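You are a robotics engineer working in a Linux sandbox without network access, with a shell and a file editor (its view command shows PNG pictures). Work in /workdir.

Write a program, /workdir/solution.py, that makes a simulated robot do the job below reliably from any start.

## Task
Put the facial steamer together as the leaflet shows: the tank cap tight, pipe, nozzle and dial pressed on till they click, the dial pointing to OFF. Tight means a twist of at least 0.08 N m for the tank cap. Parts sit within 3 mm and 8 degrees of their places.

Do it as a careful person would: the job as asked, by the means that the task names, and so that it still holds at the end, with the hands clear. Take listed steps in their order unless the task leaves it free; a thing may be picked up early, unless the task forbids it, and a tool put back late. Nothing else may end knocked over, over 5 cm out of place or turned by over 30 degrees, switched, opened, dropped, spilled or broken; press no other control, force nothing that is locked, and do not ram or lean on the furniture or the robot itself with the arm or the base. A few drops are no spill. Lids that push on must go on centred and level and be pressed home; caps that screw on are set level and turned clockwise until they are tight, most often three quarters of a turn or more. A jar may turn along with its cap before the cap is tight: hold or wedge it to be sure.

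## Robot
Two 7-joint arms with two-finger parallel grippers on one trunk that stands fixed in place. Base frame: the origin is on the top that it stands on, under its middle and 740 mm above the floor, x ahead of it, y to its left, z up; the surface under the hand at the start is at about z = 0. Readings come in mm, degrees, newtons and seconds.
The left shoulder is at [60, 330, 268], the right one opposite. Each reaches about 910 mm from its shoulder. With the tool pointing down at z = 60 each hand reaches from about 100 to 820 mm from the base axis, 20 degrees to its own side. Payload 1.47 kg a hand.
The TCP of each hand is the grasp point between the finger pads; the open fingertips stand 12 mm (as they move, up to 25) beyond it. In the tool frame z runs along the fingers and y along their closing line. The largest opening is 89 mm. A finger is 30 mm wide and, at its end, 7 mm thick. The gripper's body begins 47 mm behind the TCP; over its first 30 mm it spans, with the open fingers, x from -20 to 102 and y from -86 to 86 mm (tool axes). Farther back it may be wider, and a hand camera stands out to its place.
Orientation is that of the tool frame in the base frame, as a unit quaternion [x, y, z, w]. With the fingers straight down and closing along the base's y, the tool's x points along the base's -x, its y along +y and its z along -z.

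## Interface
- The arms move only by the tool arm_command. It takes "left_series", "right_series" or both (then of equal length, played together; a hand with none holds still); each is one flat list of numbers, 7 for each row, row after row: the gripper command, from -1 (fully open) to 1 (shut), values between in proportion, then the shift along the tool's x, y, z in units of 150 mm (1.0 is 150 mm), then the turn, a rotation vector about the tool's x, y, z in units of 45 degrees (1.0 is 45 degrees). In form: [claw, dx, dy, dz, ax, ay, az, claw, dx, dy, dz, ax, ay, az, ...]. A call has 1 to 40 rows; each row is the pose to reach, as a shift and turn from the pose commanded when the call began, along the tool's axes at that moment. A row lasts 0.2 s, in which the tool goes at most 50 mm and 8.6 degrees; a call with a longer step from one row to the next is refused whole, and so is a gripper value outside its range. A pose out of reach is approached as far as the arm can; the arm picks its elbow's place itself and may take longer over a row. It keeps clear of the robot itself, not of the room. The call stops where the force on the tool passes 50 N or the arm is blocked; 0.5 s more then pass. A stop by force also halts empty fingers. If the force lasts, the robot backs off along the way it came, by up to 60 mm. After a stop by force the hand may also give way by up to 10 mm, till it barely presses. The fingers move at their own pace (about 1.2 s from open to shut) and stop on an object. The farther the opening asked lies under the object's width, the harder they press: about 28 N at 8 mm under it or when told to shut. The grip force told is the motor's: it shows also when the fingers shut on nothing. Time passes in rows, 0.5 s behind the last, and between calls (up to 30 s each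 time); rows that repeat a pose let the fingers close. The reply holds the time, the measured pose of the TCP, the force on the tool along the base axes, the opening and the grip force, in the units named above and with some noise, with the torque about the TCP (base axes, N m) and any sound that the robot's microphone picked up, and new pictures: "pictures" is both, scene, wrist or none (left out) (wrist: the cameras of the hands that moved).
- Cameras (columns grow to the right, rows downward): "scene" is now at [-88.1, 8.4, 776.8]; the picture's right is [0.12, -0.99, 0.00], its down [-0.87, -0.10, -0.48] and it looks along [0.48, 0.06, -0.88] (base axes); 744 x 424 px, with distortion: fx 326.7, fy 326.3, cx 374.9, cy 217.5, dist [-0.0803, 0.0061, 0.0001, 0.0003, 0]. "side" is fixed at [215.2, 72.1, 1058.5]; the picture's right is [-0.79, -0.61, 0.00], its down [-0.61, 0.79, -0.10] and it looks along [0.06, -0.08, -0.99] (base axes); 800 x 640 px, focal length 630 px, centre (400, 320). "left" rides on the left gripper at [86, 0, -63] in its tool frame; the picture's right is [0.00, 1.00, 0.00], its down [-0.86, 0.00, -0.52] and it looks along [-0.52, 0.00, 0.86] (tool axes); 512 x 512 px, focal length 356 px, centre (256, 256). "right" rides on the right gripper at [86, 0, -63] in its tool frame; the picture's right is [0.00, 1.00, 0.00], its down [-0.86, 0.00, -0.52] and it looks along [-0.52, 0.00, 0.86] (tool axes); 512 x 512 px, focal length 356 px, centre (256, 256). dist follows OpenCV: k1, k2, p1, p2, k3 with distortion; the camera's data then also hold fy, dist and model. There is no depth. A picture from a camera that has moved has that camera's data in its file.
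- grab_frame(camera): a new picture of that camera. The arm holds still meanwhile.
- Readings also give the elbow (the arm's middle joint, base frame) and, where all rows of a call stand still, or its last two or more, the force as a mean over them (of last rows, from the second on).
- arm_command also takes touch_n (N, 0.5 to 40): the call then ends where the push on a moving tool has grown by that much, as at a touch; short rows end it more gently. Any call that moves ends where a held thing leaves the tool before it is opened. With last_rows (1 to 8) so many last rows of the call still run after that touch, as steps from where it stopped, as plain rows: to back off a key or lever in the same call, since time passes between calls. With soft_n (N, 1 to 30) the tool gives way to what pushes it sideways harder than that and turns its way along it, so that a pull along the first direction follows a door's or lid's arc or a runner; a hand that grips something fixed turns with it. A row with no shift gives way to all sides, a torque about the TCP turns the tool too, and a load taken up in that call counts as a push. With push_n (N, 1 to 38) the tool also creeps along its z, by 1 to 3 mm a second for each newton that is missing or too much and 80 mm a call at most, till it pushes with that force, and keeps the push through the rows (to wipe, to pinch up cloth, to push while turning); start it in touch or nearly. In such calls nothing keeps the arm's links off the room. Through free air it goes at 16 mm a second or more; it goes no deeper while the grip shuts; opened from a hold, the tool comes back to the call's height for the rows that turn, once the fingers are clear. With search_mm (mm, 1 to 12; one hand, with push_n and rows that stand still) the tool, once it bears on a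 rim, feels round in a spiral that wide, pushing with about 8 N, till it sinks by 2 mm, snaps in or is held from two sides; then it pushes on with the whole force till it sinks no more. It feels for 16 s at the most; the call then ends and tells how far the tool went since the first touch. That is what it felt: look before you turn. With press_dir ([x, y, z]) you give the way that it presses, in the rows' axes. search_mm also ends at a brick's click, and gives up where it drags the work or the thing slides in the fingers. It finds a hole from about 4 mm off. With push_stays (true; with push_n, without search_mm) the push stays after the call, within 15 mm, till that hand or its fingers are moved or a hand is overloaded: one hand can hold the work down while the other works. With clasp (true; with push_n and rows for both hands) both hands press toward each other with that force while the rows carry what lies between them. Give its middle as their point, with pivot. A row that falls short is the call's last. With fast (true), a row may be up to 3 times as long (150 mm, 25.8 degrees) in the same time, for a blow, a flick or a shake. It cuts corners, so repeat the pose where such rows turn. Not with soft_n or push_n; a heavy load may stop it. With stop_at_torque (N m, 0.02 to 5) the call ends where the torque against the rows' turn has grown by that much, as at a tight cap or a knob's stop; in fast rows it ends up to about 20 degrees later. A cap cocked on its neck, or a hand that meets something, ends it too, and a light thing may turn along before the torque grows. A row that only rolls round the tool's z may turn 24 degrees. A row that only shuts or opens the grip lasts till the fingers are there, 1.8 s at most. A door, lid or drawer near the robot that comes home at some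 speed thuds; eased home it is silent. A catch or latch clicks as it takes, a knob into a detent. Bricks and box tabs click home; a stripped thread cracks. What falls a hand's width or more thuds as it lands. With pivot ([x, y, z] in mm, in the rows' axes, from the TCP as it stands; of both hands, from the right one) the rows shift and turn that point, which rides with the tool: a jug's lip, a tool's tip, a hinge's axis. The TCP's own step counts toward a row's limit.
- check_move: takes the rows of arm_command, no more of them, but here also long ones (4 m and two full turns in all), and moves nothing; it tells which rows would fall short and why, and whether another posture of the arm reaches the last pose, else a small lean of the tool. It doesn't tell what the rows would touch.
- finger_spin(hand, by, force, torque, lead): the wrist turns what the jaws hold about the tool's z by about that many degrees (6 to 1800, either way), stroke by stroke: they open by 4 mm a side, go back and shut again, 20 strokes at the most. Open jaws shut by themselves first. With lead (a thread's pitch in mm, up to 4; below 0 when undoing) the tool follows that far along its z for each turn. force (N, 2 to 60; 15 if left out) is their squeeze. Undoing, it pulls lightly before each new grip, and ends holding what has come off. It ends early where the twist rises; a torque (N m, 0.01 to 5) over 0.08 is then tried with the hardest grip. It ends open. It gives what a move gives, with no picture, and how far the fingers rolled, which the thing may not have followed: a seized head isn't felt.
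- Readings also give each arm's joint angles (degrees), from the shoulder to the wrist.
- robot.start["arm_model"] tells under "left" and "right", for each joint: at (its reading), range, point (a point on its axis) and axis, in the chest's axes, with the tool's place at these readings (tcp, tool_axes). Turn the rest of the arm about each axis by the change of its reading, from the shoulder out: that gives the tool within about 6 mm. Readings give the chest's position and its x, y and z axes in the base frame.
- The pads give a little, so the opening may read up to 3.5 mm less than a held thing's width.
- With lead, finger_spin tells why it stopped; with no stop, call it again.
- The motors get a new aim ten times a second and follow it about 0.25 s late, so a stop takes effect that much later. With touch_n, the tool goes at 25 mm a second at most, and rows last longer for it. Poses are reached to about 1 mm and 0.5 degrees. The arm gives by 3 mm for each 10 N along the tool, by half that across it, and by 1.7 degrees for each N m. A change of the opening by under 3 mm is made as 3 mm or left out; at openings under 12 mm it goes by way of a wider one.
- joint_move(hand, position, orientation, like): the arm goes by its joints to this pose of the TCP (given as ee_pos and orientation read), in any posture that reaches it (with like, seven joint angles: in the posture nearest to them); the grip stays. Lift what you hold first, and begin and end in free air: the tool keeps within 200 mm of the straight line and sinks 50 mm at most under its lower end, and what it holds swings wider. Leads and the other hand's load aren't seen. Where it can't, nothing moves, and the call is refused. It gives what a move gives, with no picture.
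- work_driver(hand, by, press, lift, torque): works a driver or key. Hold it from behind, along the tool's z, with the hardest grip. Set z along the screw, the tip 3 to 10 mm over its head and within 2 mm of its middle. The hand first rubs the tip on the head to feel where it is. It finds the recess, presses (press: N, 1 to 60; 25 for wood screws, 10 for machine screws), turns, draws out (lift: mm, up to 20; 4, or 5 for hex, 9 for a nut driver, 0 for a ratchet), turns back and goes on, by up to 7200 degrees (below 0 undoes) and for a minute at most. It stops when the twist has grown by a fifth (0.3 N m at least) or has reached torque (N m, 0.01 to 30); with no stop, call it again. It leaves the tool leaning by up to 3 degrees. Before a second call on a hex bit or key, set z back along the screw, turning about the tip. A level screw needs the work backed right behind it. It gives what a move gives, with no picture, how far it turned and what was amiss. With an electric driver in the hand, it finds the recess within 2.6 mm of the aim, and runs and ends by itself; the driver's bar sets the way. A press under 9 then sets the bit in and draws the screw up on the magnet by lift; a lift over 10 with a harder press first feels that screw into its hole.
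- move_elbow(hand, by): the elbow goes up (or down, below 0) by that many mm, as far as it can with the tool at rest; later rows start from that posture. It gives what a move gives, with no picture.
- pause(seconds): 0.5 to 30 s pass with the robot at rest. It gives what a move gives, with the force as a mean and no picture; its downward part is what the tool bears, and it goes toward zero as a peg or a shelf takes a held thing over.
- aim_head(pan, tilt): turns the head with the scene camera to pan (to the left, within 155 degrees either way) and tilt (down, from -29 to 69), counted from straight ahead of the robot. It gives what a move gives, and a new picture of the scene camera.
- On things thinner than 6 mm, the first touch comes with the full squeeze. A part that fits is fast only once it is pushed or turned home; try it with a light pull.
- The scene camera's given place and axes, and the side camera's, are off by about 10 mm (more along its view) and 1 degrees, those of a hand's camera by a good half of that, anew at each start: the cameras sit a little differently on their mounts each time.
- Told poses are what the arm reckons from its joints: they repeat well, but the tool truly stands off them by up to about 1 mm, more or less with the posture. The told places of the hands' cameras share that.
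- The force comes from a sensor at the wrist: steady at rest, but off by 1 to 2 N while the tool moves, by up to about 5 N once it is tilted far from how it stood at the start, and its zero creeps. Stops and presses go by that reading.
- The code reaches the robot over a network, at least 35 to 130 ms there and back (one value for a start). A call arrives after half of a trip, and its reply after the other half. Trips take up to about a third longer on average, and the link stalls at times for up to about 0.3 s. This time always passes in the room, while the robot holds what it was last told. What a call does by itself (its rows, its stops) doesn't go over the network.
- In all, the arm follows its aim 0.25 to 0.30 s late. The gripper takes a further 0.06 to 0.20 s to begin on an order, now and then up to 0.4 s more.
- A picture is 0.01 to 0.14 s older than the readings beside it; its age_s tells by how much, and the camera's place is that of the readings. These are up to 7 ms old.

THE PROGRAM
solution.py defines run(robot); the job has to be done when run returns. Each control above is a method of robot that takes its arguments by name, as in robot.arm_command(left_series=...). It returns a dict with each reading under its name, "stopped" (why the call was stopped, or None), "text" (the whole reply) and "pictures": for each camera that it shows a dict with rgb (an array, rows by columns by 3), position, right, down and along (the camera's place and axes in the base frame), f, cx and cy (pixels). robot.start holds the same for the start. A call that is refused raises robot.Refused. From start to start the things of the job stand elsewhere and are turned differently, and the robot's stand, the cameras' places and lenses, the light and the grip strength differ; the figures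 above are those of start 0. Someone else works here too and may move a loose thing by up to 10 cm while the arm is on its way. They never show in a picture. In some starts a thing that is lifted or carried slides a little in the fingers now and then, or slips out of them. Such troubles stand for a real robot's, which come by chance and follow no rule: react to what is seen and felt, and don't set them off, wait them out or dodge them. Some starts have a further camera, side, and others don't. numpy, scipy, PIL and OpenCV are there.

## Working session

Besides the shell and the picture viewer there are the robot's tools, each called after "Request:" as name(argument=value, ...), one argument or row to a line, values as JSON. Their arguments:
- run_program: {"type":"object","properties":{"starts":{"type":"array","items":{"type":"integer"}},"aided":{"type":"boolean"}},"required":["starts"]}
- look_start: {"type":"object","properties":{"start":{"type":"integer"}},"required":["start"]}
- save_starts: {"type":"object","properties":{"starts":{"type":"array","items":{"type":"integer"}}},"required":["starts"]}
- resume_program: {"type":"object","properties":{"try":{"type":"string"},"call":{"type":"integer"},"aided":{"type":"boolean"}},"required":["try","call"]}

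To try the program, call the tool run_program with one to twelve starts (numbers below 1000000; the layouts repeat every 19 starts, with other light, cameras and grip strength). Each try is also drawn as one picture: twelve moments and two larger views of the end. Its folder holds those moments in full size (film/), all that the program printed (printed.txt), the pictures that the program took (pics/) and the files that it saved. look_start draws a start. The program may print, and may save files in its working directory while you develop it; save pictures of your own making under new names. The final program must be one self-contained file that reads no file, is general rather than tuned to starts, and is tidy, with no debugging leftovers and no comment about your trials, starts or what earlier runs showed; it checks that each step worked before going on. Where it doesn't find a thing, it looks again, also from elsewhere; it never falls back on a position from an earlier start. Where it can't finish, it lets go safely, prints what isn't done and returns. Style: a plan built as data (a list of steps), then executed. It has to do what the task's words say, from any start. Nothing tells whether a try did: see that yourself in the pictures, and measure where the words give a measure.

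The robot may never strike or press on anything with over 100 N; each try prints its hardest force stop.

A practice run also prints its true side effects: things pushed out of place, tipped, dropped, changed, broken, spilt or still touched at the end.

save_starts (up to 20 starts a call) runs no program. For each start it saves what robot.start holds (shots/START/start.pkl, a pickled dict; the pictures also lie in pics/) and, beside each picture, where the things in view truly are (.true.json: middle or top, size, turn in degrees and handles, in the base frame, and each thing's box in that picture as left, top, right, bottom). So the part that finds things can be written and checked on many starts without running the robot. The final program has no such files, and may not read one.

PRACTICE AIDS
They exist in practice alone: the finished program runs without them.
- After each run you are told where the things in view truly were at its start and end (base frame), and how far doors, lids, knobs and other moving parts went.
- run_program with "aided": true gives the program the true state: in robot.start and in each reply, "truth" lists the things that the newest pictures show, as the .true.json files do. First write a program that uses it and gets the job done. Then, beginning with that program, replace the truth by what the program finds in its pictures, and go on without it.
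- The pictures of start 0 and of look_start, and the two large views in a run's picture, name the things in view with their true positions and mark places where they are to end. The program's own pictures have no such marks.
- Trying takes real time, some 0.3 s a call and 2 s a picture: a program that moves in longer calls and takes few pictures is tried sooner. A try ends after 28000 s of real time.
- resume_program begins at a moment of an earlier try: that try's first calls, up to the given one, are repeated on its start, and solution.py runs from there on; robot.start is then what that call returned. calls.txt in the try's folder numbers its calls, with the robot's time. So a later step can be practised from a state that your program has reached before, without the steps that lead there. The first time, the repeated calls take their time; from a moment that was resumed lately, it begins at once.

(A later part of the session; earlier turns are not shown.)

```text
473 t855 l bring>see_body>rise>move [253.7  22.2 230.3] yaw-165 j7 47 F[-0.9 -0.5 -0.4] T[0.07, -0.09, 0.04] w23.6  
475 t856 l bring>see_body>overlook>fly>rise>move [253.7  22.5 263.4] yaw-165 j7 47 F[-1.4 -0.4  0. ] T[0.06, -0.15, 0.03] w23.6  
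476 t859 l bring>see_body>overlook>fly>move [354.2 -47.5 263.9] yaw-232 j7 1 F[-1.4 -0.4 -0.1] T[0.05, -0.16, 0.03] w23.6  
477 LOOK l bring>see_body>overlook>look [354.2 -47.3 263.7]
      fit body bring>see_body>scan_body 0.79/0.80 at[299.5  24.6  -0.3] moved[-1.8  1.5 -0.3] err[ 0.5  0.6 -0.3] -0.2
      fit body bring>see_body>scan_body 0.58/0.76 at[280.1   8.5  -1.1] moved[-0.2  0.5 -1.1] err[-18.9 -15.5  -1.1] 29.3
      fit body bring>see_body>scan_body 0.54/0.78 at[289.5  18.5  -0.9] moved[ 0.2  1.5 -0.9] err[-9.5 -5.5 -0.9] 13.3
!! TROUBLE the body does not stay where it is
Trying to click the dial on, pointing to OFF: the body does not stay where it is.
Not done: click the dial on, pointing to OFF; take the hands away.
END calls 477 cpu 196




























































TROUBLES [(397, 'the body does not stay where it is'), (437, 'the body does not stay where it is'), (477, 'the body does not stay where it is')]

start 4: the program ran to its end; ended at 567 s after 383 calls; force stops 0; side effects: none; picture: runs/021_start4/film.png
truly, at the start (base frame, mm): steamer body middle [259.0, 73.0, 32.0], turned -109.0 degrees; charcoal filter middle [295.0, 307.0, 19.0], turned -90.0 degrees; water tank middle [285.0, 372.0, 53.0], turned -90.0 degrees; aroma basket middle [216.0, -169.0, 18.0], turned -88.0 degrees; aroma wick middle [286.0, -171.0, 23.0], turned -88.0 degrees; tank cap middle [225.0, 242.0, 13.0], turned -90.0 degrees; steam pipe middle [287.0, -326.0, 54.0], turned -88.0 degrees; swivel nozzle middle [276.0, -244.0, 41.0], turned -68.0 degrees; dial knob middle [295.0, 247.0, 13.0], turned -150.0 degrees; steamer leaflet middle [522.0, -5.0, 133.0], turned -105.0 degrees; right steamer tray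 middle [249.0, -253.0, 7.0], turned -88.0 degrees; left steamer tray middle [255.0, 327.0, 7.0], turned -90.0 degrees; olive stock carton middle [640.0, -380.0, 55.0], turned -92.0 degrees
truly, at the end (base frame, mm): steamer body middle [260.0, 73.0, 32.0], turned -109.0 degrees; charcoal filter middle [294.0, 105.0, 60.0], turned -139.0 degrees; water tank middle [294.0, 105.0, 94.0], turned -180.0 degrees; aroma basket middle [266.0, 24.0, 141.0], turned -78.0 degrees; aroma wick middle [267.0, 25.0, 149.0], turned -71.0 degrees; tank cap middle [294.0, 105.0, 139.0], turned 76.0 degrees; steam pipe middle [266.0, 24.0, 95.0], turned -31.0 degrees; swivel nozzle middle [257.0, 27.0, 168.0], turned -110.0 degrees; dial knob middle [295.0, 247.0, 13.0], turned -150.0 degrees; left steamer tray middle [255.0, 327.0, 7.0], turned -90.0 degrees; steamer leaflet middle [522.0, -5.0, 133.0], turned -105.0 degrees; honey stock carton middle [640.0, 425.0, 55.0], turned -91.0 degrees
      mark dial yaw -152.5 true -150.0
372 t556 r take>come_over>move [294.  254.   67.2] yaw-77 j7 -23 F[-0.1 -0.3  0.3] T[0.06, -0.02, 0.01] w37.0  
373 LOOK r take>come_over>look [293.8 254.1  67.8]
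      fit dial track_round>track>fit_part 0.79/1.00 at[295.3 248.7   4. ] moved[-0.5  0.9  0. ] err[0.3 1.7 0. ] -2.5
      mark dial yaw -160.3 true -150.0
374 t559 r take>come_over>choose_grip>use>park>rise>move [293.1 253.1 241. ] yaw-77 j7 -30 F[-0.1 -0.4  0.1] T[0.06, -0.02, 0.0] w37.0  
375 t560 r take>come_over>choose_grip>use>park>rise>move [293.4 251.7 244.2] yaw-77 j7 -31 F[ 0.  -0.8  0.6] T[0.12, -0.01, -0.01] w37.0  
376 t560 r take>come_over>choose_grip>use>park>rise>move [292.5 251.  248.2] yaw-77 j7 -32 F[-0.1 -0.4  0.2] T[0.06, -0.01, -0.01] w37.0  
!! TROUBLE the right hand fell short
Trying to click the dial on, pointing to OFF: the right hand fell short.
377 t562 r back_off>rise>move [292.2 248.9 254.7] yaw-77 j7 -32 F[-0.1 -0.3  0.1] T[0.04, -0.03, 0.0] w37.0  
== step 10.0 take dial (call 377, cpu 69)
      truth [295.0, 247.0, 13.0] -150.0 0 [4.0, 21.0]
378 t562 r take>come_over>choose_grip>use>park>rise>move [292.1 249.  254.4] yaw-77 j7 -32 F[-0.1 -0.4  0.2] T[0.06, -0.03, 0.01] w37.0  
379 t563 r take>come_over>choose_grip>use>park>rise>move [291.  248.1 256.1] yaw-77 j7 -32 F[-0.2 -0.3  0.2] T[0.04, -0.06, 0.0] w37.0  
380 t564 r take>come_over>choose_grip>use>park>rise>move [291.2 246.8 259.9] yaw-77 j7 -32 F[-0.1 -0.5  0.4] T[0.08, -0.03, 0.0] w37.0  
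!! TROUBLE the right hand fell short
Trying to click the dial on, pointing to OFF: the right hand fell short.
== step 10.0 take dial (call 380, cpu 69)
      truth [295.0, 247.0, 13.0] -150.0 0 [4.0, 21.0]
381 t565 r take>come_over>choose_grip>use>park>rise>move [290.  245.7 263.3] yaw-77 j7 -32 F[-0.1 -0.3  0.2] T[0.05, -0.02, -0.01] w37.0  
382 t566 r take>come_over>choose_grip>use>park>rise>move [290.  244.7 264.9] yaw-77 j7 -33 F[-0.2 -0.4  0.3] T[0.06, -0.05, -0.01] w37.0  
383 t566 r take>come_over>choose_grip>use>park>rise>move [289.9 245.  267.8] yaw-77 j7 -33 F[-0.3 -0.5  0.2] T[0.07, -0.05, 0.01] w37.0  
!! TROUBLE the right hand fell short
Trying to click the dial on, pointing to OFF: the right hand fell short.
Not done: click the dial on, pointing to OFF; take the hands away.
END calls 383 cpu 69




























































TROUBLES [(376, 'the right hand fell short'), (380, 'the right hand fell short'), (383, 'the right hand fell short')]

start 5: the program ran to its end; ended at 644 s after 427 calls; force stops 0; side effects: none; picture: runs/021_start5/film.png
truly, at the start (base frame, mm): steamer body middle [246.0, 73.0, 32.0], turned -89.0 degrees; charcoal filter middle [295.0, 307.0, 19.0], turned -90.0 degrees; water tank middle [285.0, 372.0, 53.0], turned -90.0 degrees; aroma basket middle [220.0, -197.0, 18.0], turned -76.0 degrees; aroma wick middle [289.0, -185.0, 23.0], turned -76.0 degrees; tank cap middle [225.0, 242.0, 13.0], turned -90.0 degrees; steam pipe middle [322.0, -336.0, 54.0], turned -76.0 degrees; swivel nozzle middle [294.0, -259.0, 41.0], turned -56.0 degrees; dial knob middle [295.0, 247.0, 13.0], turned -150.0 degrees; steamer leaflet middle [532.0, -8.0, 133.0], turned -84.0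 degrees; left steamer tray middle [255.0, 327.0, 7.0], turned -90.0 degrees; right steamer tray middle [270.0, -272.0, 7.0], turned -76.0 degrees; olive stock carton middle [640.0, -380.0, 55.0], turned -92.0 degrees; honey stock carton middle [640.0, 425.0, 55.0], turned -91.0 degrees
truly, at the end (base frame, mm): steamer body middle [246.0, 73.0, 32.0], turned -89.0 degrees; charcoal filter middle [268.0, 115.0, 60.0], turned -89.0 degrees; water tank middle [267.0, 115.0, 94.0], turned -156.0 degrees; aroma basket middle [269.0, 29.0, 141.0], turned -59.0 degrees; aroma wick middle [269.0, 29.0, 149.0], turned -59.0 degrees; tank cap middle [267.0, 115.0, 139.0], turned 82.0 degrees; steam pipe middle [269.0, 29.0, 95.0], turned -14.0 degrees; swivel nozzle middle [261.0, 29.0, 168.0], turned -87.0 degrees; dial knob middle [209.0, 72.0, 54.0], turned -91.0 degrees; left steamer tray middle [255.0, 327.0, 7.0], turned -90.0 degrees; right steamer tray middle [270.0, -272.0, 7.0], turned -76.0 degrees; honey stock carton middle [640.0, 425.0, 55.0], turned -91.0 degrees; olive stock carton middle [640.0, -380.0, 55.0], turned -92.0 degrees
(call 410, cpu 88)
      truth [210.0, 72.0, 55.0] -92.0 0 [46.0, 63.0]
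411 t612 r release>let_go>set_opening [200.5  69.   79. ] yaw-164 j7 100 F[ 0.3 -0.   0.3] T[-0.01, 0.07, 0.02] w36.7  
412 t613 r release>move [200.5  69.5 108.2] yaw-164 j7 89 F[0.2 0.1 0.3] T[-0.03, 0.05, 0.01] w36.7  
413 LOOK r release>look [200.5  69.5 108. ]
      fit body release>see_body 0.83/0.68 at[246.5  72.7   0.1] moved[0.1 0.5 0.1] err[ 0.5 -0.3  0.1] 0.3
      fit dial release 0.99/1.00 at[209.8  72.1  46. ] moved[ 0.2  0.2 -0. ] err[0.8 0.1 0. ] 3.3
      mark dial yaw -88.1 true -92.0
== step 10.4 press_home dial (call 413, cpu 89)
      truth [209.0, 72.0, 55.0] -92.0 0 [46.0, 63.0]
415 t616 r press_home>fly>rise>move [200.4  69.  255.5] yaw-164 j7 63 F[-0.1 -0.2  0.1] T[0.01, 0.01, 0.01] w36.7  
416 t621 r press_home>fly>move [211.6  70.6 254.7] yaw-43 j7 -58 F[0.4 0.  0.1] T[0.0, 0.08, 0.0] w36.7  
417 t623 r press_home>fly>move [213.9  71.2 254.6] yaw-14 j7 -79 F[0.4 0.  0.2] T[0.0, 0.08, 0.0] w36.7  
418 t625 r press_home>set_opening [214.2  70.9 255.5] yaw-14 j7 -79 F[0.4 0.  0.3] T[0.0, 0.09, 0.0] w0.0  
419 t626 r press_home>settle>move [214.   70.5  96.6] yaw-14 j7 -63 F[0.5 0.  0.3] T[-0.01, 0.09, 0.01] w0.0  
420 t628 r press_home>feel [214.   71.   91.4] yaw-14 j7 -62 F[ 0.3 -0.1  0.9] T[-0.03, 0.06, 0.01] w0.0  ["stopped in row 6 (right hand): the force on the tool changed by as much as was asked; the commanded pose now lies on the row's lin"]
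421 t630 r press_home>push [214.   71.   91.2] yaw-14 j7 -62 F[-0.1 -1.2  5.5] T[-0.03, 0.1, 0.03] w0.0 {'push_n': 6} 
422 t632 r press_home>push [214.   70.9  91. ] yaw-14 j7 -62 F[-0.6 -1.4 13. ] T[-0.05, 0.14, 0.01] w0.0 {'push_n': 13} 
423 t634 r press_home>push [213.8  70.6  90. ] yaw-14 j7 -61 F[ 0.3 -2.7 19.8] T[-0.06, 0.13, 0.04] w0.0 {'push_n': 20} ['heard: snap']
424 t635 r press_home>move [213.6  70.5 109.7] yaw-14 j7 -64 F[ 0.2 -0.2  0. ] T[0.02, 0.04, 0.01] w0.0  
== step 11.0 park_both body (call 424, cpu 89)
      truth [246.0, 73.0, 32.0] -89.0 0 [0.0, 63.0]
425 t637 r park_both>rise>move [213.   69.7 329.6] yaw-14 j7 -84 F[0.  0.  0.1] T[0.0, 0.03, 0.01] w0.0  
426 t642 r park_both>park>move [ 360.6 -321.5  330.2] yaw-153 j7 -18 F[0.4 0.4 0. ] T[-0.06, 0.07, 0.01] w0.0  
427 t644 r park_both>park>move [ 296.8 -425.7  330.4] yaw-202 j7 11 F[0.6 0.4 0.1] T[-0.06, 0.1, 0.02] w0.0  
The steamer is put together.
END calls 427 cpu 89




























































TROUBLES []

start 6: the program ran to its end; ended at 168 s after 74 calls; force stops 0; side effects: none; picture: runs/021_start6/film.png
truly, at the start (base frame, mm): steamer body middle [323.0, 16.0, 32.0], turned -106.0 degrees; charcoal filter middle [345.0, 257.0, 19.0], turned -90.0 degrees; water tank middle [335.0, 322.0, 53.0], turned -90.0 degrees; aroma basket middle [277.0, -194.0, 18.0], turned -96.0 degrees; aroma wick middle [346.0, -206.0, 23.0], turned -96.0 degrees; tank cap middle [275.0, 192.0, 13.0], turned -90.0 degrees; steam pipe middle [326.0, -360.0, 54.0], turned -96.0 degrees; swivel nozzle middle [326.0, -277.0, 41.0], turned -76.0 degrees; dial knob middle [345.0, 197.0, 13.0], turned -150.0 degrees; steamer leaflet middle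 [598.0, -49.0, 133.0], turned -90.0 degrees; left steamer tray middle [305.0, 277.0, 7.0], turned -90.0 degrees; right steamer tray middle [299.0, -281.0, 7.0], turned -96.0 degrees
truly, at the end (base frame, mm): steamer body middle [323.0, 16.0, 32.0], turned -106.0 degrees; charcoal filter middle [345.0, 257.0, 19.0], turned -90.0 degrees; water tank middle [335.0, 322.0, 53.0], turned -90.0 degrees; aroma basket middle [277.0, -194.0, 18.0], turned -96.0 degrees; aroma wick middle [346.0, -206.0, 23.0], turned -96.0 degrees; tank cap middle [275.0, 192.0, 13.0], turned -90.0 degrees; steam pipe middle [326.0, -360.0, 54.0], turned -96.0 degrees; swivel nozzle middle [326.0, -277.0, 41.0], turned -76.0 degrees; dial knob middle [345.0, 197.0, 13.0], turned -150.0 degrees; right steamer tray middle [299.0, -281.0, 7.0], turned -96.0 degrees; left steamer tray middle [305.0, 277.0, 7.0], turned -90.0 degrees
at[335.8 321.8   4. ] moved[ 0.4 -0.2  0. ] err[ 0.8 -0.2  0. ]
      fit tank search>scan_part>fit_part 0.26/1.00 at[321.9 331.    4. ] moved[-1.4  1.   0. ] err[-13.1   9.    0. ]
      fit tank search>scan_part>fit_part 0.31/1.00 at[313.7 331.    4. ] moved[-1.7 -1.   0. ] err[-21.3   9.    0. ]
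      fit dial search>scan_part>fit_part 0.84/1.00 at[345.4 196.8   4. ] moved[-0.4 -0.7  0. ] err[ 0.4 -0.2  0. ] 150.0
      fit dial search>scan_part>fit_part 0.54/1.00 at[340.2 194.8   4. ] moved[0.4 0.3 0. ] err[-4.8 -2.2  0. ] 150.0
      fit dial search>scan_part>fit_part 0.39/1.00 at[350.9 196.8   4. ] moved[-1.  -0.7  0. ] err[ 5.9 -0.2  0. ] 150.0
      mark dial yaw -150.1 true -150.0
      fit cap search>scan_part>fit_part 0.76/1.00 at[275.1 192.1   4. ] moved[-1.8  0.6  0. ] err[0.1 0.1 0. ]
      fit cap search>scan_part>fit_part 0.00/0.00 at[276.9 359.5   4. ] moved[0. 0. 0.] err[  1.9 167.5   0. ]
      fit cap search>scan_part>fit_part 0.76/1.00 at[275.1 192.1   4. ] moved[4.2 0.6 0. ] err[0.1 0.1 0. ]
== step 2.0 take filter (call 72, cpu 64)
      truth [345.0, 257.0, 19.0] -90.0 0 [4.0, 34.0]
73 t166 l take>come_over>choose_grip>use>park>rise>move [383.7 257.8 330.3] yaw-193 j7 -9 F[ 0.  -0.3 -0.1] T[0.04, 0.02, 0.0] w88.8  
74 t168 l take>come_over>choose_grip>use>park>move [296.5 425.9 329.7] yaw-158 j7 -2 F[-0.3 -0.1  0.3] T[0.02, -0.04, 0.0] w88.8  
!! TROUBLE no hand can take the filter to its seat
Trying to put the filter in its seat: no hand can take the filter to its seat.
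== step 2.0 take filter (call 74, cpu 65)
      truth [345.0, 257.0, 19.0] -90.0 0 [4.0, 34.0]
!! TROUBLE no hand can take the filter to its seat
Trying to put the filter in its seat: no hand can take the filter to its seat.
== step 2.0 take filter (call 74, cpu 65)
      truth [345.0, 257.0, 19.0] -90.0 0 [4.0, 34.0]
!! TROUBLE no hand can take the filter to its seat
Trying to put the filter in its seat: no hand can take the filter to its seat.
Not done: put the filter in its seat; put the tank over the filter; start the cap on the tank; screw the cap tight; click the pipe into its socket; put the basket in the pipe; put the wick in the basket; click the nozzle onto the pipe; click the dial on, pointing to OFF; take the hands away.
END calls 74 cpu 66




























































TROUBLES [(74, 'no hand can take the filter to its seat'), (74, 'no hand can take the filter to its seat'), (74, 'no hand can take the filter to its seat')]

start 9: the program ran to its end; ended at 95 s after 37 calls; force stops 0; side effects: none; picture: runs/021_start9/film.png
truly, at the start (base frame, mm): steamer body middle [207.0, -193.0, 32.0], turned -73.0 degrees; charcoal filter middle [245.0, 57.0, 19.0], turned -90.0 degrees; water tank middle [235.0, 122.0, 53.0], turned -90.0 degrees; aroma basket middle [178.0, -437.0, 18.0], turned -93.0 degrees; aroma wick middle [248.0, -446.0, 23.0], turned -93.0 degrees; tank cap middle [175.0, -8.0, 13.0], turned -90.0 degrees; steam pipe middle [235.0, -600.0, 54.0], turned -93.0 degrees; swivel nozzle middle [231.0, -518.0, 41.0], turned -73.0 degrees; dial knob middle [245.0, -3.0, 13.0], turned -150.0 degrees; steamer leaflet middle [481.0, -267.0, 133.0], turned -100.0 degrees; honey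 stock carton middle [590.0, 175.0, 55.0], turned -91.0 degrees; left steamer tray middle [205.0, 77.0, 7.0], turned -90.0 degrees; right steamer tray middle [204.0, -524.0, 7.0], turned -93.0 degrees
truly, at the end (base frame, mm): steamer body middle [207.0, -193.0, 32.0], turned -73.0 degrees; charcoal filter middle [245.0, 57.0, 19.0], turned -90.0 degrees; water tank middle [235.0, 122.0, 53.0], turned -90.0 degrees; aroma basket middle [178.0, -437.0, 18.0], turned -93.0 degrees; aroma wick middle [248.0, -446.0, 23.0], turned -93.0 degrees; tank cap middle [175.0, -8.0, 13.0], turned -90.0 degrees; steam pipe middle [235.0, -600.0, 54.0], turned -93.0 degrees; swivel nozzle middle [231.0, -518.0, 41.0], turned -73.0 degrees; dial knob middle [245.0, -3.0, 13.0], turned -150.0 degrees; left steamer tray middle [205.0, 77.0, 7.0], turned -90.0 degrees; honey stock carton middle [590.0, 175.0, 55.0], turned -91.0 degrees; aloe stock carton middle [590.0, 415.0, 55.0], turned -88.0 degrees
06.   31.9   0. ] moved[-1.  -1.3  0. ] 
36 t94 r find_parts>search>overlook>fly>move [234.9 152.5 219.8] yaw-110 j7 7 F[-0.1 -0.3  0.2] T[0.05, -0.02, 0.0] w88.9  
37 LOOK r find_parts>search>overlook>look [234.9 152.8 220. ]
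      fit tank search>scan_part>fit_part 0.79/1.00 at[235.1 121.6   4. ] moved[1.1 1.1 0. ] err[ 0.1 -0.4  0. ]
      fit tank search>scan_part>fit_part 0.35/1.00 at[230.8 113.4   4. ] moved[-1.1  0.9  0. ] err[-4.2 -8.6  0. ]
      fit tank search>scan_part>fit_part 0.79/1.00 at[235.1 121.6   4. ] moved[-0.9 -6.9  0. ] err[ 0.1 -0.4  0. ]
      fit dial search>scan_part>fit_part 1.00/1.00 at[245.2  -2.4   4. ] moved[-0.7  0.1  0. ] err[0.2 0.6 0. ] 150.0
      fit dial search>scan_part>fit_part 1.00/1.00 at[245.2  -2.5   4. ] moved[-0.7  6.   0. ] err[0.2 0.5 0. ] 150.0
      fit dial search>scan_part>fit_part 1.00/1.00 at[245.2  -2.4   4. ] moved[-2.2 -5.9  0. ] err[0.2 0.6 0. ] 150.0
      mark dial yaw -155.2 true -150.0
      fit cap search>scan_part>fit_part 0.89/1.00 at[175.3  -8.2   4. ] moved[1.4 0.3 0. ] err[ 0.3 -0.2  0. ]
      fit cap search>scan_part>fit_part 0.00/0.00 at[220.4  72.5   4. ] moved[0. 0. 0.] err[45.4 80.5  0. ]
      fit cap search>scan_part>fit_part 0.44/1.00 at[170.3 -21.2   4. ] moved[-0.7 -3.7  0. ] err[ -4.7 -13.2   0. ]
== step 2.0 take filter (call 37, cpu 40)
      truth [245.0, 57.0, 19.0] -90.0 0 [4.0, 34.0]
!! TROUBLE no hand can take the filter to its seat
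Trying to put the filter in its seat: no hand can take the filter to its seat.
== step 2.0 take filter (call 37, cpu 40)
      truth [245.0, 57.0, 19.0] -90.0 0 [4.0, 34.0]
!! TROUBLE no hand can take the filter to its seat
Trying to put the filter in its seat: no hand can take the filter to its seat.
== step 2.0 take filter (call 37, cpu 41)
      truth [245.0, 57.0, 19.0] -90.0 0 [4.0, 34.0]
!! TROUBLE no hand can take the filter to its seat
Trying to put the filter in its seat: no hand can take the filter to its seat.
Not done: put the filter in its seat; put the tank over the filter; start the cap on the tank; screw the cap tight; click the pipe into its socket; put the basket in the pipe; put the wick in the basket; click the nozzle onto the pipe; click the dial on, pointing to OFF; take the hands away.
END calls 37 cpu 41




























































TROUBLES [(37, 'no hand can take the filter to its seat'), (37, 'no hand can take the filter to its seat'), (37, 'no hand can take the filter to its seat')]

start 10: the program ran to its end; ended at 521 s after 378 calls; force stops 1, the hardest at 52 N; side effects: none; picture: runs/021_start10/film.png
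truly, at the start (base frame, mm): steamer body middle [214.0, -241.0, 32.0], turned -90.0 degrees; charcoal filter middle [245.0, 7.0, 19.0], turned -90.0 degrees; water tank middle [235.0, 72.0, 53.0], turned -90.0 degrees; aroma basket middle [174.0, -459.0, 18.0], turned -85.0 degrees; aroma wick middle [244.0, -458.0, 23.0], turned -85.0 degrees; tank cap middle [175.0, -58.0, 13.0], turned -90.0 degrees; steam pipe middle [252.0, -613.0, 54.0], turned -85.0 degrees; swivel nozzle middle [237.0, -532.0, 41.0], turned -65.0 degrees; dial knob middle [245.0, -53.0, 13.0], turned -150.0 degrees; left steamer tray middle [205.0, 27.0, 7.0], turned -90.0 degrees; honey stock carton middle [590.0, 125.0, 55.0], turned -91.0 degrees; right steamer tray middle [211.0, -541.0, 7.0], turned -85.0 degrees; steamer leaflet middle [490.0, -324.0, 133.0], turned -99.0 degrees
truly, at the end (base frame, mm): steamer body middle [214.0, -241.0, 32.0], turned -90.0 degrees; charcoal filter middle [236.0, -198.0, 60.0], turned 165.0 degrees; water tank middle [235.0, -199.0, 94.0], turned -126.0 degrees; aroma basket middle [236.0, -285.0, 141.0], turned -25.0 degrees; aroma wick middle [236.0, -285.0, 149.0], turned -17.0 degrees; tank cap middle [235.0, -199.0, 139.0], turned -23.0 degrees; steam pipe middle [236.0, -284.0, 95.0], turned -10.0 degrees; swivel nozzle middle [227.0, -285.0, 168.0], turned -89.0 degrees; dial knob middle [245.0, -53.0, 13.0], turned -150.0 degrees; steamer leaflet middle [490.0, -324.0, 133.0], turned -99.0 degrees; right steamer tray middle [211.0, -541.0, 7.0], turned -85.0 degrees; left steamer tray middle [205.0, 27.0, 7.0], turned -90.0 degrees; aloe stock carton middle [590.0, 365.0, 55.0], turned -88.0 degrees
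 arm would meet the robot's body; short by 4.0 mm and 65.0
   check take>come_over>choose_grip>cheapest>in_reach>reaches right hand would fall short: row 7 (row 7: joint 2, 4 at its end (1 is at the shoulder); short by 40.0 mm and 
!! TROUBLE no hand can take the dial to its seat
Trying to click the dial on, pointing to OFF: no hand can take the dial to its seat.
== step 10.0 take dial (call 360, cpu 54)
      truth [245.0, -53.0, 13.0] -150.0 0 [4.0, 21.0]
   check take>come_over>choose_grip>cheapest>in_reach>reaches right hand would fall short: row 5, 6, 7 (row 5: the arm would meet the robot's body; short by 5.0 mm and 73.0
   check take>come_over>choose_grip>cheapest>in_reach>reaches right hand would fall short: row 7 (row 7: the arm would meet the robot's body; short by 64.0 mm and 0.0 degre
   check take>come_over>choose_grip>cheapest>in_reach>reaches right hand would fall short: row 7 (row 7: the arm would meet the robot's body; short by 75.0 mm and 0.0 degre
   check take>come_over>choose_grip>cheapest>in_reach>reaches right hand would fall short: row 5, 6, 7 (row 5: the arm would meet the robot's body; short by 5.0 mm and 79.0
   check take>come_over>choose_grip>cheapest>in_reach>reaches right hand would fall short: row 7 (row 7: joint 2, 4 at its end (1 is at the shoulder); short by 13.0 mm and 
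   check take>come_over>choose_grip>cheapest>in_reach>reaches right hand would fall short: row 3, 4 (row 3: the arm would meet the robot's body; short by 77.0 mm and 0.0 de
   check take>come_over>choose_grip>cheapest>in_reach>reaches right hand would fall short: row 6 (row 6: joint 2, 4 at its end (1 is at the shoulder); short by 24.0 mm and 
   check take>come_over>choose_grip>cheapest>in_reach>reaches right hand would fall short: row 5, 6, 7 (row 5: the arm would meet the robot's body; short by 4.0 mm and 65.0
   check take>come_over>choose_grip>cheapest>in_reach>reaches right hand would fall short: row 7 (row 7: joint 2, 4 at its end (1 is at the shoulder); short by 40.0 mm and 
!! TROUBLE no hand can take the dial to its seat
Trying to click the dial on, pointing to OFF: no hand can take the dial to its seat.
Not done: click the dial on, pointing to OFF; take the hands away.
END calls 378 cpu 55




























































TROUBLES [(4, 'the left hand was stopped on its way'), (341, 'no hand can take the dial to its seat'), (360, 'no hand can take the dial to its seat'), (378, 'no hand can take the dial to its seat')]

start 11: the program ran to its end; ended at 5 s after 4 calls; force stops 0; side effects: none; picture: runs/021_start11/film.png
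truly, at the start (base frame, mm): steamer body middle [204.0, -244.0, 32.0], turned -78.0 degrees; charcoal filter middle [245.0, 7.0, 19.0], turned -90.0 degrees; water tank middle [235.0, 72.0, 53.0], turned -90.0 degrees; aroma basket middle [163.0, -437.0, 18.0], turned -89.0 degrees; aroma wick middle [233.0, -441.0, 23.0], turned -89.0 degrees; tank cap middle [175.0, -58.0, 13.0], turned -90.0 degrees; steam pipe middle [231.0, -596.0, 54.0], turned -89.0 degrees; swivel nozzle middle [221.0, -514.0, 41.0], turned -69.0 degrees; dial knob middle [245.0, -53.0, 13.0], turned -150.0 degrees; right steamer tray middle [194.0, -522.0, 7.0], turned -89.0 degrees; left steamer tray middle [205.0, 27.0, 7.0], turned -90.0 degrees; steamer leaflet middle [470.0, -279.0, 133.0], turned -101.0 degrees; honey stock carton middle [590.0, 125.0, 55.0], turned -91.0 degrees
truly, at the end (base frame, mm): steamer body middle [204.0, -244.0, 32.0], turned -78.0 degrees; charcoal filter middle [245.0, 7.0, 19.0], turned -90.0 degrees; water tank middle [235.0, 72.0, 53.0], turned -90.0 degrees; aroma basket middle [163.0, -437.0, 18.0], turned -89.0 degrees; aroma wick middle [233.0, -441.0, 23.0], turned -89.0 degrees; tank cap middle [175.0, -58.0, 13.0], turned -90.0 degrees; steam pipe middle [231.0, -596.0, 54.0], turned -89.0 degrees; swivel nozzle middle [221.0, -514.0, 41.0], turned -69.0 degrees; dial knob middle [245.0, -53.0, 13.0], turned -150.0 degrees; left steamer tray middle [205.0, 27.0, 7.0], turned -90.0 degrees; honey stock carton middle [590.0, 125.0, 55.0], turned -91.0 degrees; right steamer tray middle [194.0, -522.0, 7.0], turned -89.0 degrees; steamer leaflet middle [470.0, -279.0, 133.0], turned -101.0 degrees
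== step 0.0 find_body body (call 0, cpu 1)
      truth [204.0, -244.0, 32.0] -78.0 0 [0.0, 63.0]
1 t1 r find_body>body_guesses>park_both>rise>move [  68.3 -729.9  330.4] yaw-0 j7 91 F[ 0.1  0.  -0.3] T[-0.01, 0.02, 0.0] w88.8  
2 t3 l find_body>body_guesses>park_both>park>move [339.7  -4.  363. ] yaw13 j7 -119 F[-0.1 -0.1  0.3] T[0.01, -0.03, 0.0] w88.8  ['the left wrist leant on something, up to 16 N', 'stops so far: 1', 'stopped in row 4 (left hand): the arm was blocked; the commanded pose is now the measured one']
!! TROUBLE the left hand was stopped on its way
Trying to find the body: the left hand was stopped on its way.
== step 0.0 find_body body (call 2, cpu 1)
      truth [204.0, -244.0, 32.0] -78.0 0 [0.0, 63.0]
3 t4 l find_body>body_guesses>park_both>park>move [348.1  11.6 359.4] yaw18 j7 -116 F[-0.2 -0.2  0.1] T[0.03, -0.04, -0.02] w88.8  ['the left wrist leant on something, up to 35 N', 'stops so far: 2', 'stopped in row 3 (left hand): the arm was blocked; the commanded pose is now the measured one']
!! TROUBLE the left hand was stopped on its way
Trying to find the body: the left hand was stopped on its way.
== step 0.0 find_body body (call 3, cpu 1)
      truth [204.0, -244.0, 32.0] -78.0 0 [0.0, 63.0]
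4 t5 l find_body>body_guesses>park_both>park>move [350.6  17.7 359.2] yaw21 j7 -114 F[0. 0. 0.] T[0.0, 0.0, 0.0] w88.8  ['the left wrist leant on something, up to 17 N', 'stops so far: 3', 'stopped in row 2 (left hand): the arm was blocked; the commanded pose is now the measured one']
!! TROUBLE the left hand was stopped on its way
Trying to find the body: the left hand was stopped on its way.
Not done: find the body; find the parts; put the filter in its seat; put the tank over the filter; start the cap on the tank; screw the cap tight; click the pipe into its socket; put the basket in the pipe; put the wick in the basket; click the nozzle onto the pipe; click the dial on, pointing to OFF; take the hands away.
END calls 4 cpu 1




























































TROUBLES [(2, 'the left hand was stopped on its way'), (3, 'the left hand was stopped on its way'), (4, 'the left hand was stopped on its way')]

start 13: the program ran to its end; ended at 550 s after 393 calls; force stops 0; side effects: steamer dial is still touched; picture: runs/021_start13/film.png
truly, at the start (base frame, mm): steamer body middle [193.0, -203.0, 32.0], turned -88.0 degrees; charcoal filter middle [248.0, 57.0, 19.0], turned -91.0 degrees; water tank middle [238.0, 122.0, 53.0], turned -91.0 degrees; aroma wick middle [235.0, -435.0, 23.0], turned -81.0 degrees; tank cap middle [177.0, -7.0, 13.0], turned -91.0 degrees; steam pipe middle [254.0, -589.0, 54.0], turned -81.0 degrees; swivel nozzle middle [233.0, -510.0, 41.0], turned -61.0 degrees; dial knob middle [247.0, -3.0, 13.0], turned -151.0 degrees; steamer leaflet middle [508.0, -239.0, 133.0], turned -86.0 degrees; left steamer tray middle [208.0, 77.0, 7.0], turned -91.0 degrees; right steamer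 tray middle [208.0, -521.0, 7.0], turned -81.0 degrees; honey stock carton middle [590.0, 175.0, 55.0], turned -91.0 degrees
truly, at the end (base frame, mm): steamer body middle [193.0, -203.0, 32.0], turned -88.0 degrees; charcoal filter middle [214.0, -160.0, 60.0], turned 170.0 degrees; water tank middle [213.0, -160.0, 94.0], turned 125.0 degrees; aroma wick middle [217.0, -246.0, 149.0], turned -20.0 degrees; tank cap middle [213.0, -160.0, 139.0], turned -130.0 degrees; steam pipe middle [217.0, -246.0, 95.0], turned -9.0 degrees; swivel nozzle middle [208.0, -247.0, 168.0], turned -86.0 degrees; dial knob middle [259.0, -142.0, 237.0], turned 166.0 degrees; steamer leaflet middle [508.0, -239.0, 133.0], turned -86.0 degrees; left steamer tray middle [208.0, 77.0, 7.0], turned -91.0 degrees; aloe stock carton middle [590.0, 415.0, 55.0], turned -88.0 degrees
  0. ] err[-1.5  1.6  2.3] -4.0 TILT1
      mark dial yaw -73.7 true -84.0
      fit body bring>see_body 0.79/0.55 at[ 193.2 -202.9    0.5] moved[-0.2  0.4  0.5] err[0.2 0.1 0.5] -0.3
      fit body bring>see_body>scan_body 0.79/0.55 at[ 193.2 -202.9    0.5] moved[-4.2  2.4  0.5] err[0.2 0.1 0.5] -0.4
      fit body bring>see_body>scan_body 0.67/0.52 at[ 187.7 -200.     0.8] moved[ 2.3 -0.8  0.8] err[-5.3  3.   0.8] -7.3
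      fit body bring>see_body>scan_body 0.30/0.55 at[ 210.8 -207.6   -0.4] moved[ 1.4  0.7 -0.4] err[17.8 -4.6 -0.4] -5.8
389 t544 r bring>see_body>rise>move [ 146.5 -200.   230.2] yaw-28 j7 -21 F[-0.7  0.2 -0.3] T[-0.03, -0.11, 0.0] w23.6  
391 t545 r bring>see_body>overlook>fly>rise>move [ 146.7 -200.3  264.1] yaw-28 j7 -21 F[-0.8  0.4  0. ] T[-0.06, -0.1, -0.01] w23.6  
392 t549 r bring>see_body>overlook>fly>move [ 259.4 -141.8  264.4] yaw-136 j7 44 F[-0.7  0.1 -0.1] T[-0.01, -0.11, 0.0] w23.6  
393 LOOK r bring>see_body>overlook>look [ 259.2 -141.7  264.4]
      fit body bring>see_body>scan_body 0.79/0.77 at[ 193.6 -203.1    0.3] moved[1.2 1.2 0.3] err[ 0.6 -0.1  0.3] -0.0
      fit body bring>see_body>scan_body 0.53/0.73 at[ 170.6 -179.8   -0.4] moved[ 2.3  0.5 -0.4] err[-22.4  23.2  -0.4] -40.3
      fit body bring>see_body>scan_body 0.60/0.68 at[ 167.3 -169.    -0.4] moved[ 1.9 -0.7 -0.4] err[-25.7  34.   -0.4] -54.0
!! TROUBLE the hand cannot set the dial on its seat
Trying to click the dial on, pointing to OFF: the hand cannot set the dial on its seat.
== step 10.0 take dial (call 393, cpu 68)
      truth [259.0, -142.0, 237.0] 166.0 21 [223.0, 250.0]
== step 10.1 bring dial (call 393, cpu 68)
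      truth [259.0, -142.0, 237.0] 166.0 21 [223.0, 250.0]
!! TROUBLE the hand cannot set the dial on its seat
Trying to click the dial on, pointing to OFF: the hand cannot set the dial on its seat.
== step 10.0 take dial (call 393, cpu 68)
      truth [259.0, -142.0, 237.0] 166.0 21 [223.0, 250.0]
== step 10.1 bring dial (call 393, cpu 68)
      truth [259.0, -142.0, 237.0] 166.0 21 [223.0, 250.0]
!! TROUBLE the hand cannot set the dial on its seat
Trying to click the dial on, pointing to OFF: the hand cannot set the dial on its seat.
Not done: click the dial on, pointing to OFF; take the hands away.
END calls 393 cpu 68




























































TROUBLES [(393, 'the hand cannot set the dial on its seat'), (393, 'the hand cannot set the dial on its seat'), (393, 'the hand cannot set the dial on its seat')]

start 14: the program ran to its end; ended at 1150 s after 580 calls; force stops 0; side effects: none; picture: runs/021_start14/film.png
truly, at the start (base frame, mm): steamer body middle [308.0, 23.0, 32.0], turned -78.0 degrees; charcoal filter middle [345.0, 257.0, 19.0], turned -90.0 degrees; water tank middle [335.0, 322.0, 53.0], turned -90.0 degrees; aroma basket middle [273.0, -208.0, 18.0], turned -80.0 degrees; aroma wick middle [343.0, -200.0, 23.0], turned -80.0 degrees; tank cap middle [275.0, 192.0, 13.0], turned -90.0 degrees; steam pipe middle [366.0, -354.0, 54.0], turned -80.0 degrees; swivel nozzle middle [343.0, -274.0, 41.0], turned -60.0 degrees; dial knob middle [345.0, 197.0, 13.0], turned -150.0 degrees; steamer leaflet middle [564.0, -81.0, 133.0], turned -91.0 degrees; right steamer tray middle [318.0, -286.0, 7.0], turned -80.0 degrees; left steamer tray middle [305.0, 277.0, 7.0], turned -90.0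 degrees; honey stock carton middle [690.0, 375.0, 55.0], turned -91.0 degrees; olive stock carton middle [690.0, -430.0, 55.0], turned -92.0 degrees
truly, at the end (base frame, mm): steamer body middle [308.0, 23.0, 32.0], turned -78.0 degrees; charcoal filter middle [322.0, 69.0, 60.0], turned -93.0 degrees; water tank middle [322.0, 69.0, 94.0], turned 43.0 degrees; aroma basket middle [339.0, -15.0, 141.0], turned -67.0 degrees; aroma wick middle [339.0, -15.0, 149.0], turned -83.0 degrees; tank cap middle [322.0, 69.0, 139.0], turned 88.0 degrees; steam pipe middle [339.0, -15.0, 95.0], turned -37.0 degrees; swivel nozzle middle [274.0, -243.0, 23.0], turned -102.0 degrees; dial knob middle [345.0, 197.0, 13.0], turned -150.0 degrees; right steamer tray middle [318.0, -286.0, 7.0], turned -80.0 degrees; steamer leaflet middle [564.0, -81.0, 133.0], turned -91.0 degrees
w-240 j7 55 F[-0.1  1.7  0. ] T[-0.24, -0.01, 0.0] w52.4  
570 t1126 r take>come_over>search>overlook>use>park>move [ 296.2 -425.7  329.5] yaw-202 j7 13 F[0.1 1.7 0. ] T[-0.24, 0.02, 0.01] w52.9  
572 t1130 l take>come_over>search>overlook>fly>move [326.7 130.1 330.6] yaw-262 j7 -49 F[0.  0.4 0.3] T[-0.08, -0.01, 0.02] w48.8  
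573 LOOK l take>come_over>search>overlook>look [326.8 130.6 330.5]
      fit grey come_over>search>scan_tray 0.90/1.00 at[304.2 279.    0. ] moved[-0.9  0.2  0. ] 
      fit grey come_over>search>scan_tray 0.89/1.00 at[304.2 279.    0. ] moved[-0.9  0.1  0. ] 
      fit grey come_over>search>scan_tray 0.44/0.92 at[275.3 308.6   0. ] moved[2.2 5.8 0. ] 
575 t1134 l take>come_over>search>overlook>fly>move [316.4 196.2 225.2] yaw-262 j7 -56 F[0.2 0.3 0.4] T[-0.05, 0.03, 0.01] w48.8  
576 LOOK l take>come_over>search>overlook>look [316.5 195.9 225.5]
      fit nozzle search>scan_part>fit_part 0.00/0.00 at[416.2 431.    0. ] moved[0. 0. 0.] err[133.4 675.8   2. ] 94.9 TILT90
      fit nozzle search>scan_part>fit_part 0.00/0.00 at[420.2 441.    0. ] moved[0. 0. 0.] err[137.4 685.8   2. ] 94.9 TILT90
      fit nozzle search>scan_part>fit_part 0.00/0.00 at[416.2 429.    0. ] moved[0. 0. 0.] err[133.4 673.8   2. ] -74.5 TILT90
578 t1147 l take>come_over>search>overlook>fly>rise>move [316.3 196.1 329.6] yaw-262 j7 -56 F[0.2 0.3 0.2] T[-0.07, 0.02, 0.02] w48.8  
579 t1150 l take>come_over>search>overlook>fly>move [ 229.  -104.8  330.6] yaw59 j7 -53 F[0.1 0.3 0.2] T[-0.06, 0.01, 0.03] w48.8  
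580 LOOK l take>come_over>search>overlook>look [ 229.4 -104.5  330.7]
      fit grey come_over>search>scan_tray 0.30/0.90 at[315.2 207.4   0. ] moved[ 0.2 -0.3  0. ] 
      fit nozzle search>scan_part>fit_part 0.40/0.68 at[339.4 -16.4  45. ] moved[ 0.4 -0.1  0. ] err[ 56.6 228.5  47. ] 47.3 TILT90
      fit nozzle search>scan_part>fit_part 0.26/0.56 at[341.4 -14.5  45. ] moved[ 0.4 -0.2  0. ] err[ 58.6 230.4  47. ] -64.9 TILT90
      fit nozzle search>scan_part>fit_part 0.34/0.43 at[415.2  51.8   0. ] moved[0.3 2.1 0. ] err[132.4 296.7   2. ] 65.5 TILT90
!! TROUBLE not to be seen: the nozzle
Trying to click the nozzle onto the pipe: not to be seen: the nozzle.
Not done: click the nozzle onto the pipe; click the dial on, pointing to OFF; take the hands away.
END calls 580 cpu 455




























































TROUBLES [(414, 'not to be seen: the nozzle'), (497, 'not to be seen: the nozzle'), (580, 'not to be seen: the nozzle')]

start 16: the program ran to its end; ended at 610 s after 420 calls; force stops 0; side effects: none; picture: runs/021_start16/film.png
truly, at the start (base frame, mm): steamer body middle [265.0, 82.0, 32.0], turned -92.0 degrees; charcoal filter middle [295.0, 307.0, 19.0], turned -90.0 degrees; water tank middle [285.0, 372.0, 53.0], turned -90.0 degrees; aroma basket middle [222.0, -188.0, 18.0], turned -82.0 degrees; aroma wick middle [292.0, -183.0, 23.0], turned -82.0 degrees; tank cap middle [225.0, 242.0, 13.0], turned -90.0 degrees; steam pipe middle [308.0, -338.0, 54.0], turned -82.0 degrees; swivel nozzle middle [289.0, -257.0, 41.0], turned -62.0 degrees; dial knob middle [295.0, 247.0, 13.0], turned -150.0 degrees; steamer leaflet middle [531.0, -4.0, 133.0], turned -77.0 degrees; left steamer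 tray middle [255.0, 327.0, 7.0], turned -90.0 degrees; right steamer tray middle [263.0, -268.0, 7.0], turned -82.0 degrees
truly, at the end (base frame, mm): steamer body middle [265.0, 82.0, 32.0], turned -92.0 degrees; charcoal filter middle [289.0, 122.0, 60.0], turned -85.0 degrees; water tank middle [288.0, 123.0, 94.0], turned -165.0 degrees; aroma basket middle [285.0, 37.0, 141.0], turned -67.0 degrees; aroma wick middle [285.0, 36.0, 149.0], turned -70.0 degrees; tank cap middle [288.0, 123.0, 139.0], turned 74.0 degrees; steam pipe middle [285.0, 37.0, 95.0], turned -17.0 degrees; swivel nozzle middle [275.0, 36.0, 169.0], turned -90.0 degrees; dial knob middle [228.0, 83.0, 54.0], turned -95.0 degrees; left steamer tray middle [255.0, 327.0, 7.0], turned -90.0 degrees; right steamer tray middle [263.0, -268.0, 7.0], turned -82.0 degrees; honey stock carton middle [640.0, 425.0, 55.0], turned -91.0 degrees; olive stock carton middle [640.0, -380.0, 55.0], turned -92.0 degrees
.0] -96.0 1 [46.0, 64.0]
404 t579 r release>let_go>set_opening [218.8  81.4  79.1] yaw-170 j7 107 F[0.6 0.1 0.2] T[0.02, 0.07, 0.0] w36.9  
405 t580 r release>move [218.   80.8 107.4] yaw-170 j7 98 F[ 0.5  0.2 -0.3] T[0.02, 0.04, -0.01] w36.9  
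406 LOOK r release>look [217.9  81.1 107.4]
      fit body release>see_body 0.78/0.71 at[264.9  81.1   0.1] moved[0.4 0.  0.1] err[-0.1 -0.9  0.1] -0.4
      fit dial release 0.93/1.00 at[228.   82.7  46.3] moved[ 0.   0.1 -0.1] err[ 1.  -0.3  0.3] 2.6
      mark dial yaw -91.0 true -95.0
== step 10.4 press_home dial (call 406, cpu 73)
      truth [227.0, 83.0, 55.0] -95.0 0 [46.0, 63.0]
408 t583 r press_home>fly>rise>move [217.1  81.  255.6] yaw-170 j7 69 F[0.5 0.1 0. ] T[0.04, 0.06, 0.0] w36.9  
409 t588 r press_home>fly>move [229.4  81.3 255.7] yaw-48 j7 -56 F[0.5 0.1 0.1] T[-0.02, 0.08, -0.01] w36.9  
410 t590 r press_home>fly>move [232.5  81.2 255.6] yaw-17 j7 -78 F[ 0.6  0.  -0.1] T[0.01, 0.08, 0.0] w36.9  
411 t591 r press_home>set_opening [232.5  81.1 255.5] yaw-17 j7 -78 F[ 0.5  0.1 -0.1] T[0.01, 0.06, 0.0] w0.0  
412 t593 r press_home>settle>move [231.9  81.1  96.6] yaw-17 j7 -60 F[0.5 0.3 0.2] T[-0.02, 0.08, -0.02] w0.0  
413 t595 r press_home>feel [232.9  81.5  91.5] yaw-17 j7 -60 F[0.3 0.  1. ] T[0.01, 0.07, -0.01] w0.0  ["stopped in row 6 (right hand): the force on the tool changed by as much as was asked; the commanded pose now lies on the row's lin"]
414 t597 r press_home>push [233.   81.9  91.4] yaw-17 j7 -60 F[-0.1 -2.   5.5] T[-0.05, 0.13, 0.01] w0.0 {'push_n': 6} 
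415 t599 r press_home>push [232.8  81.6  91.1] yaw-17 j7 -59 F[ 0.9 -1.  12.5] T[-0.03, 0.13, -0.01] w0.0 {'push_n': 13} 
416 t601 r press_home>push [232.8  81.   90.1] yaw-17 j7 -59 F[ 1.8 -1.5 19.3] T[-0.02, 0.13, -0.01] w0.0 {'push_n': 20} ['heard: snap']
417 t602 r press_home>move [232.7  80.3 108.7] yaw-17 j7 -62 F[0.5 0.2 0. ] T[0.0, 0.08, -0.01] w0.0  
== step 11.0 park_both body (call 417, cpu 74)
      truth [265.0, 82.0, 32.0] -92.0 0 [0.0, 63.0]
418 t604 r park_both>rise>move [232.6  80.2 330.4] yaw-17 j7 -82 F[0.6 0.2 0.1] T[0.0, 0.09, -0.02] w0.0  
419 t608 r park_both>park>move [ 359.6 -337.1  328.7] yaw-159 j7 -18 F[ 0.3  0.2 -0.1] T[-0.04, 0.04, 0.01] w0.0  
420 t610 r park_both>park>move [ 296.  -425.6  330.2] yaw-202 j7 8 F[0.3 0.1 0.1] T[-0.01, 0.04, -0.01] w0.0  
The steamer is put together.
END calls 420 cpu 74




























































TROUBLES [(223, 'the pipe left the fingers')]
```

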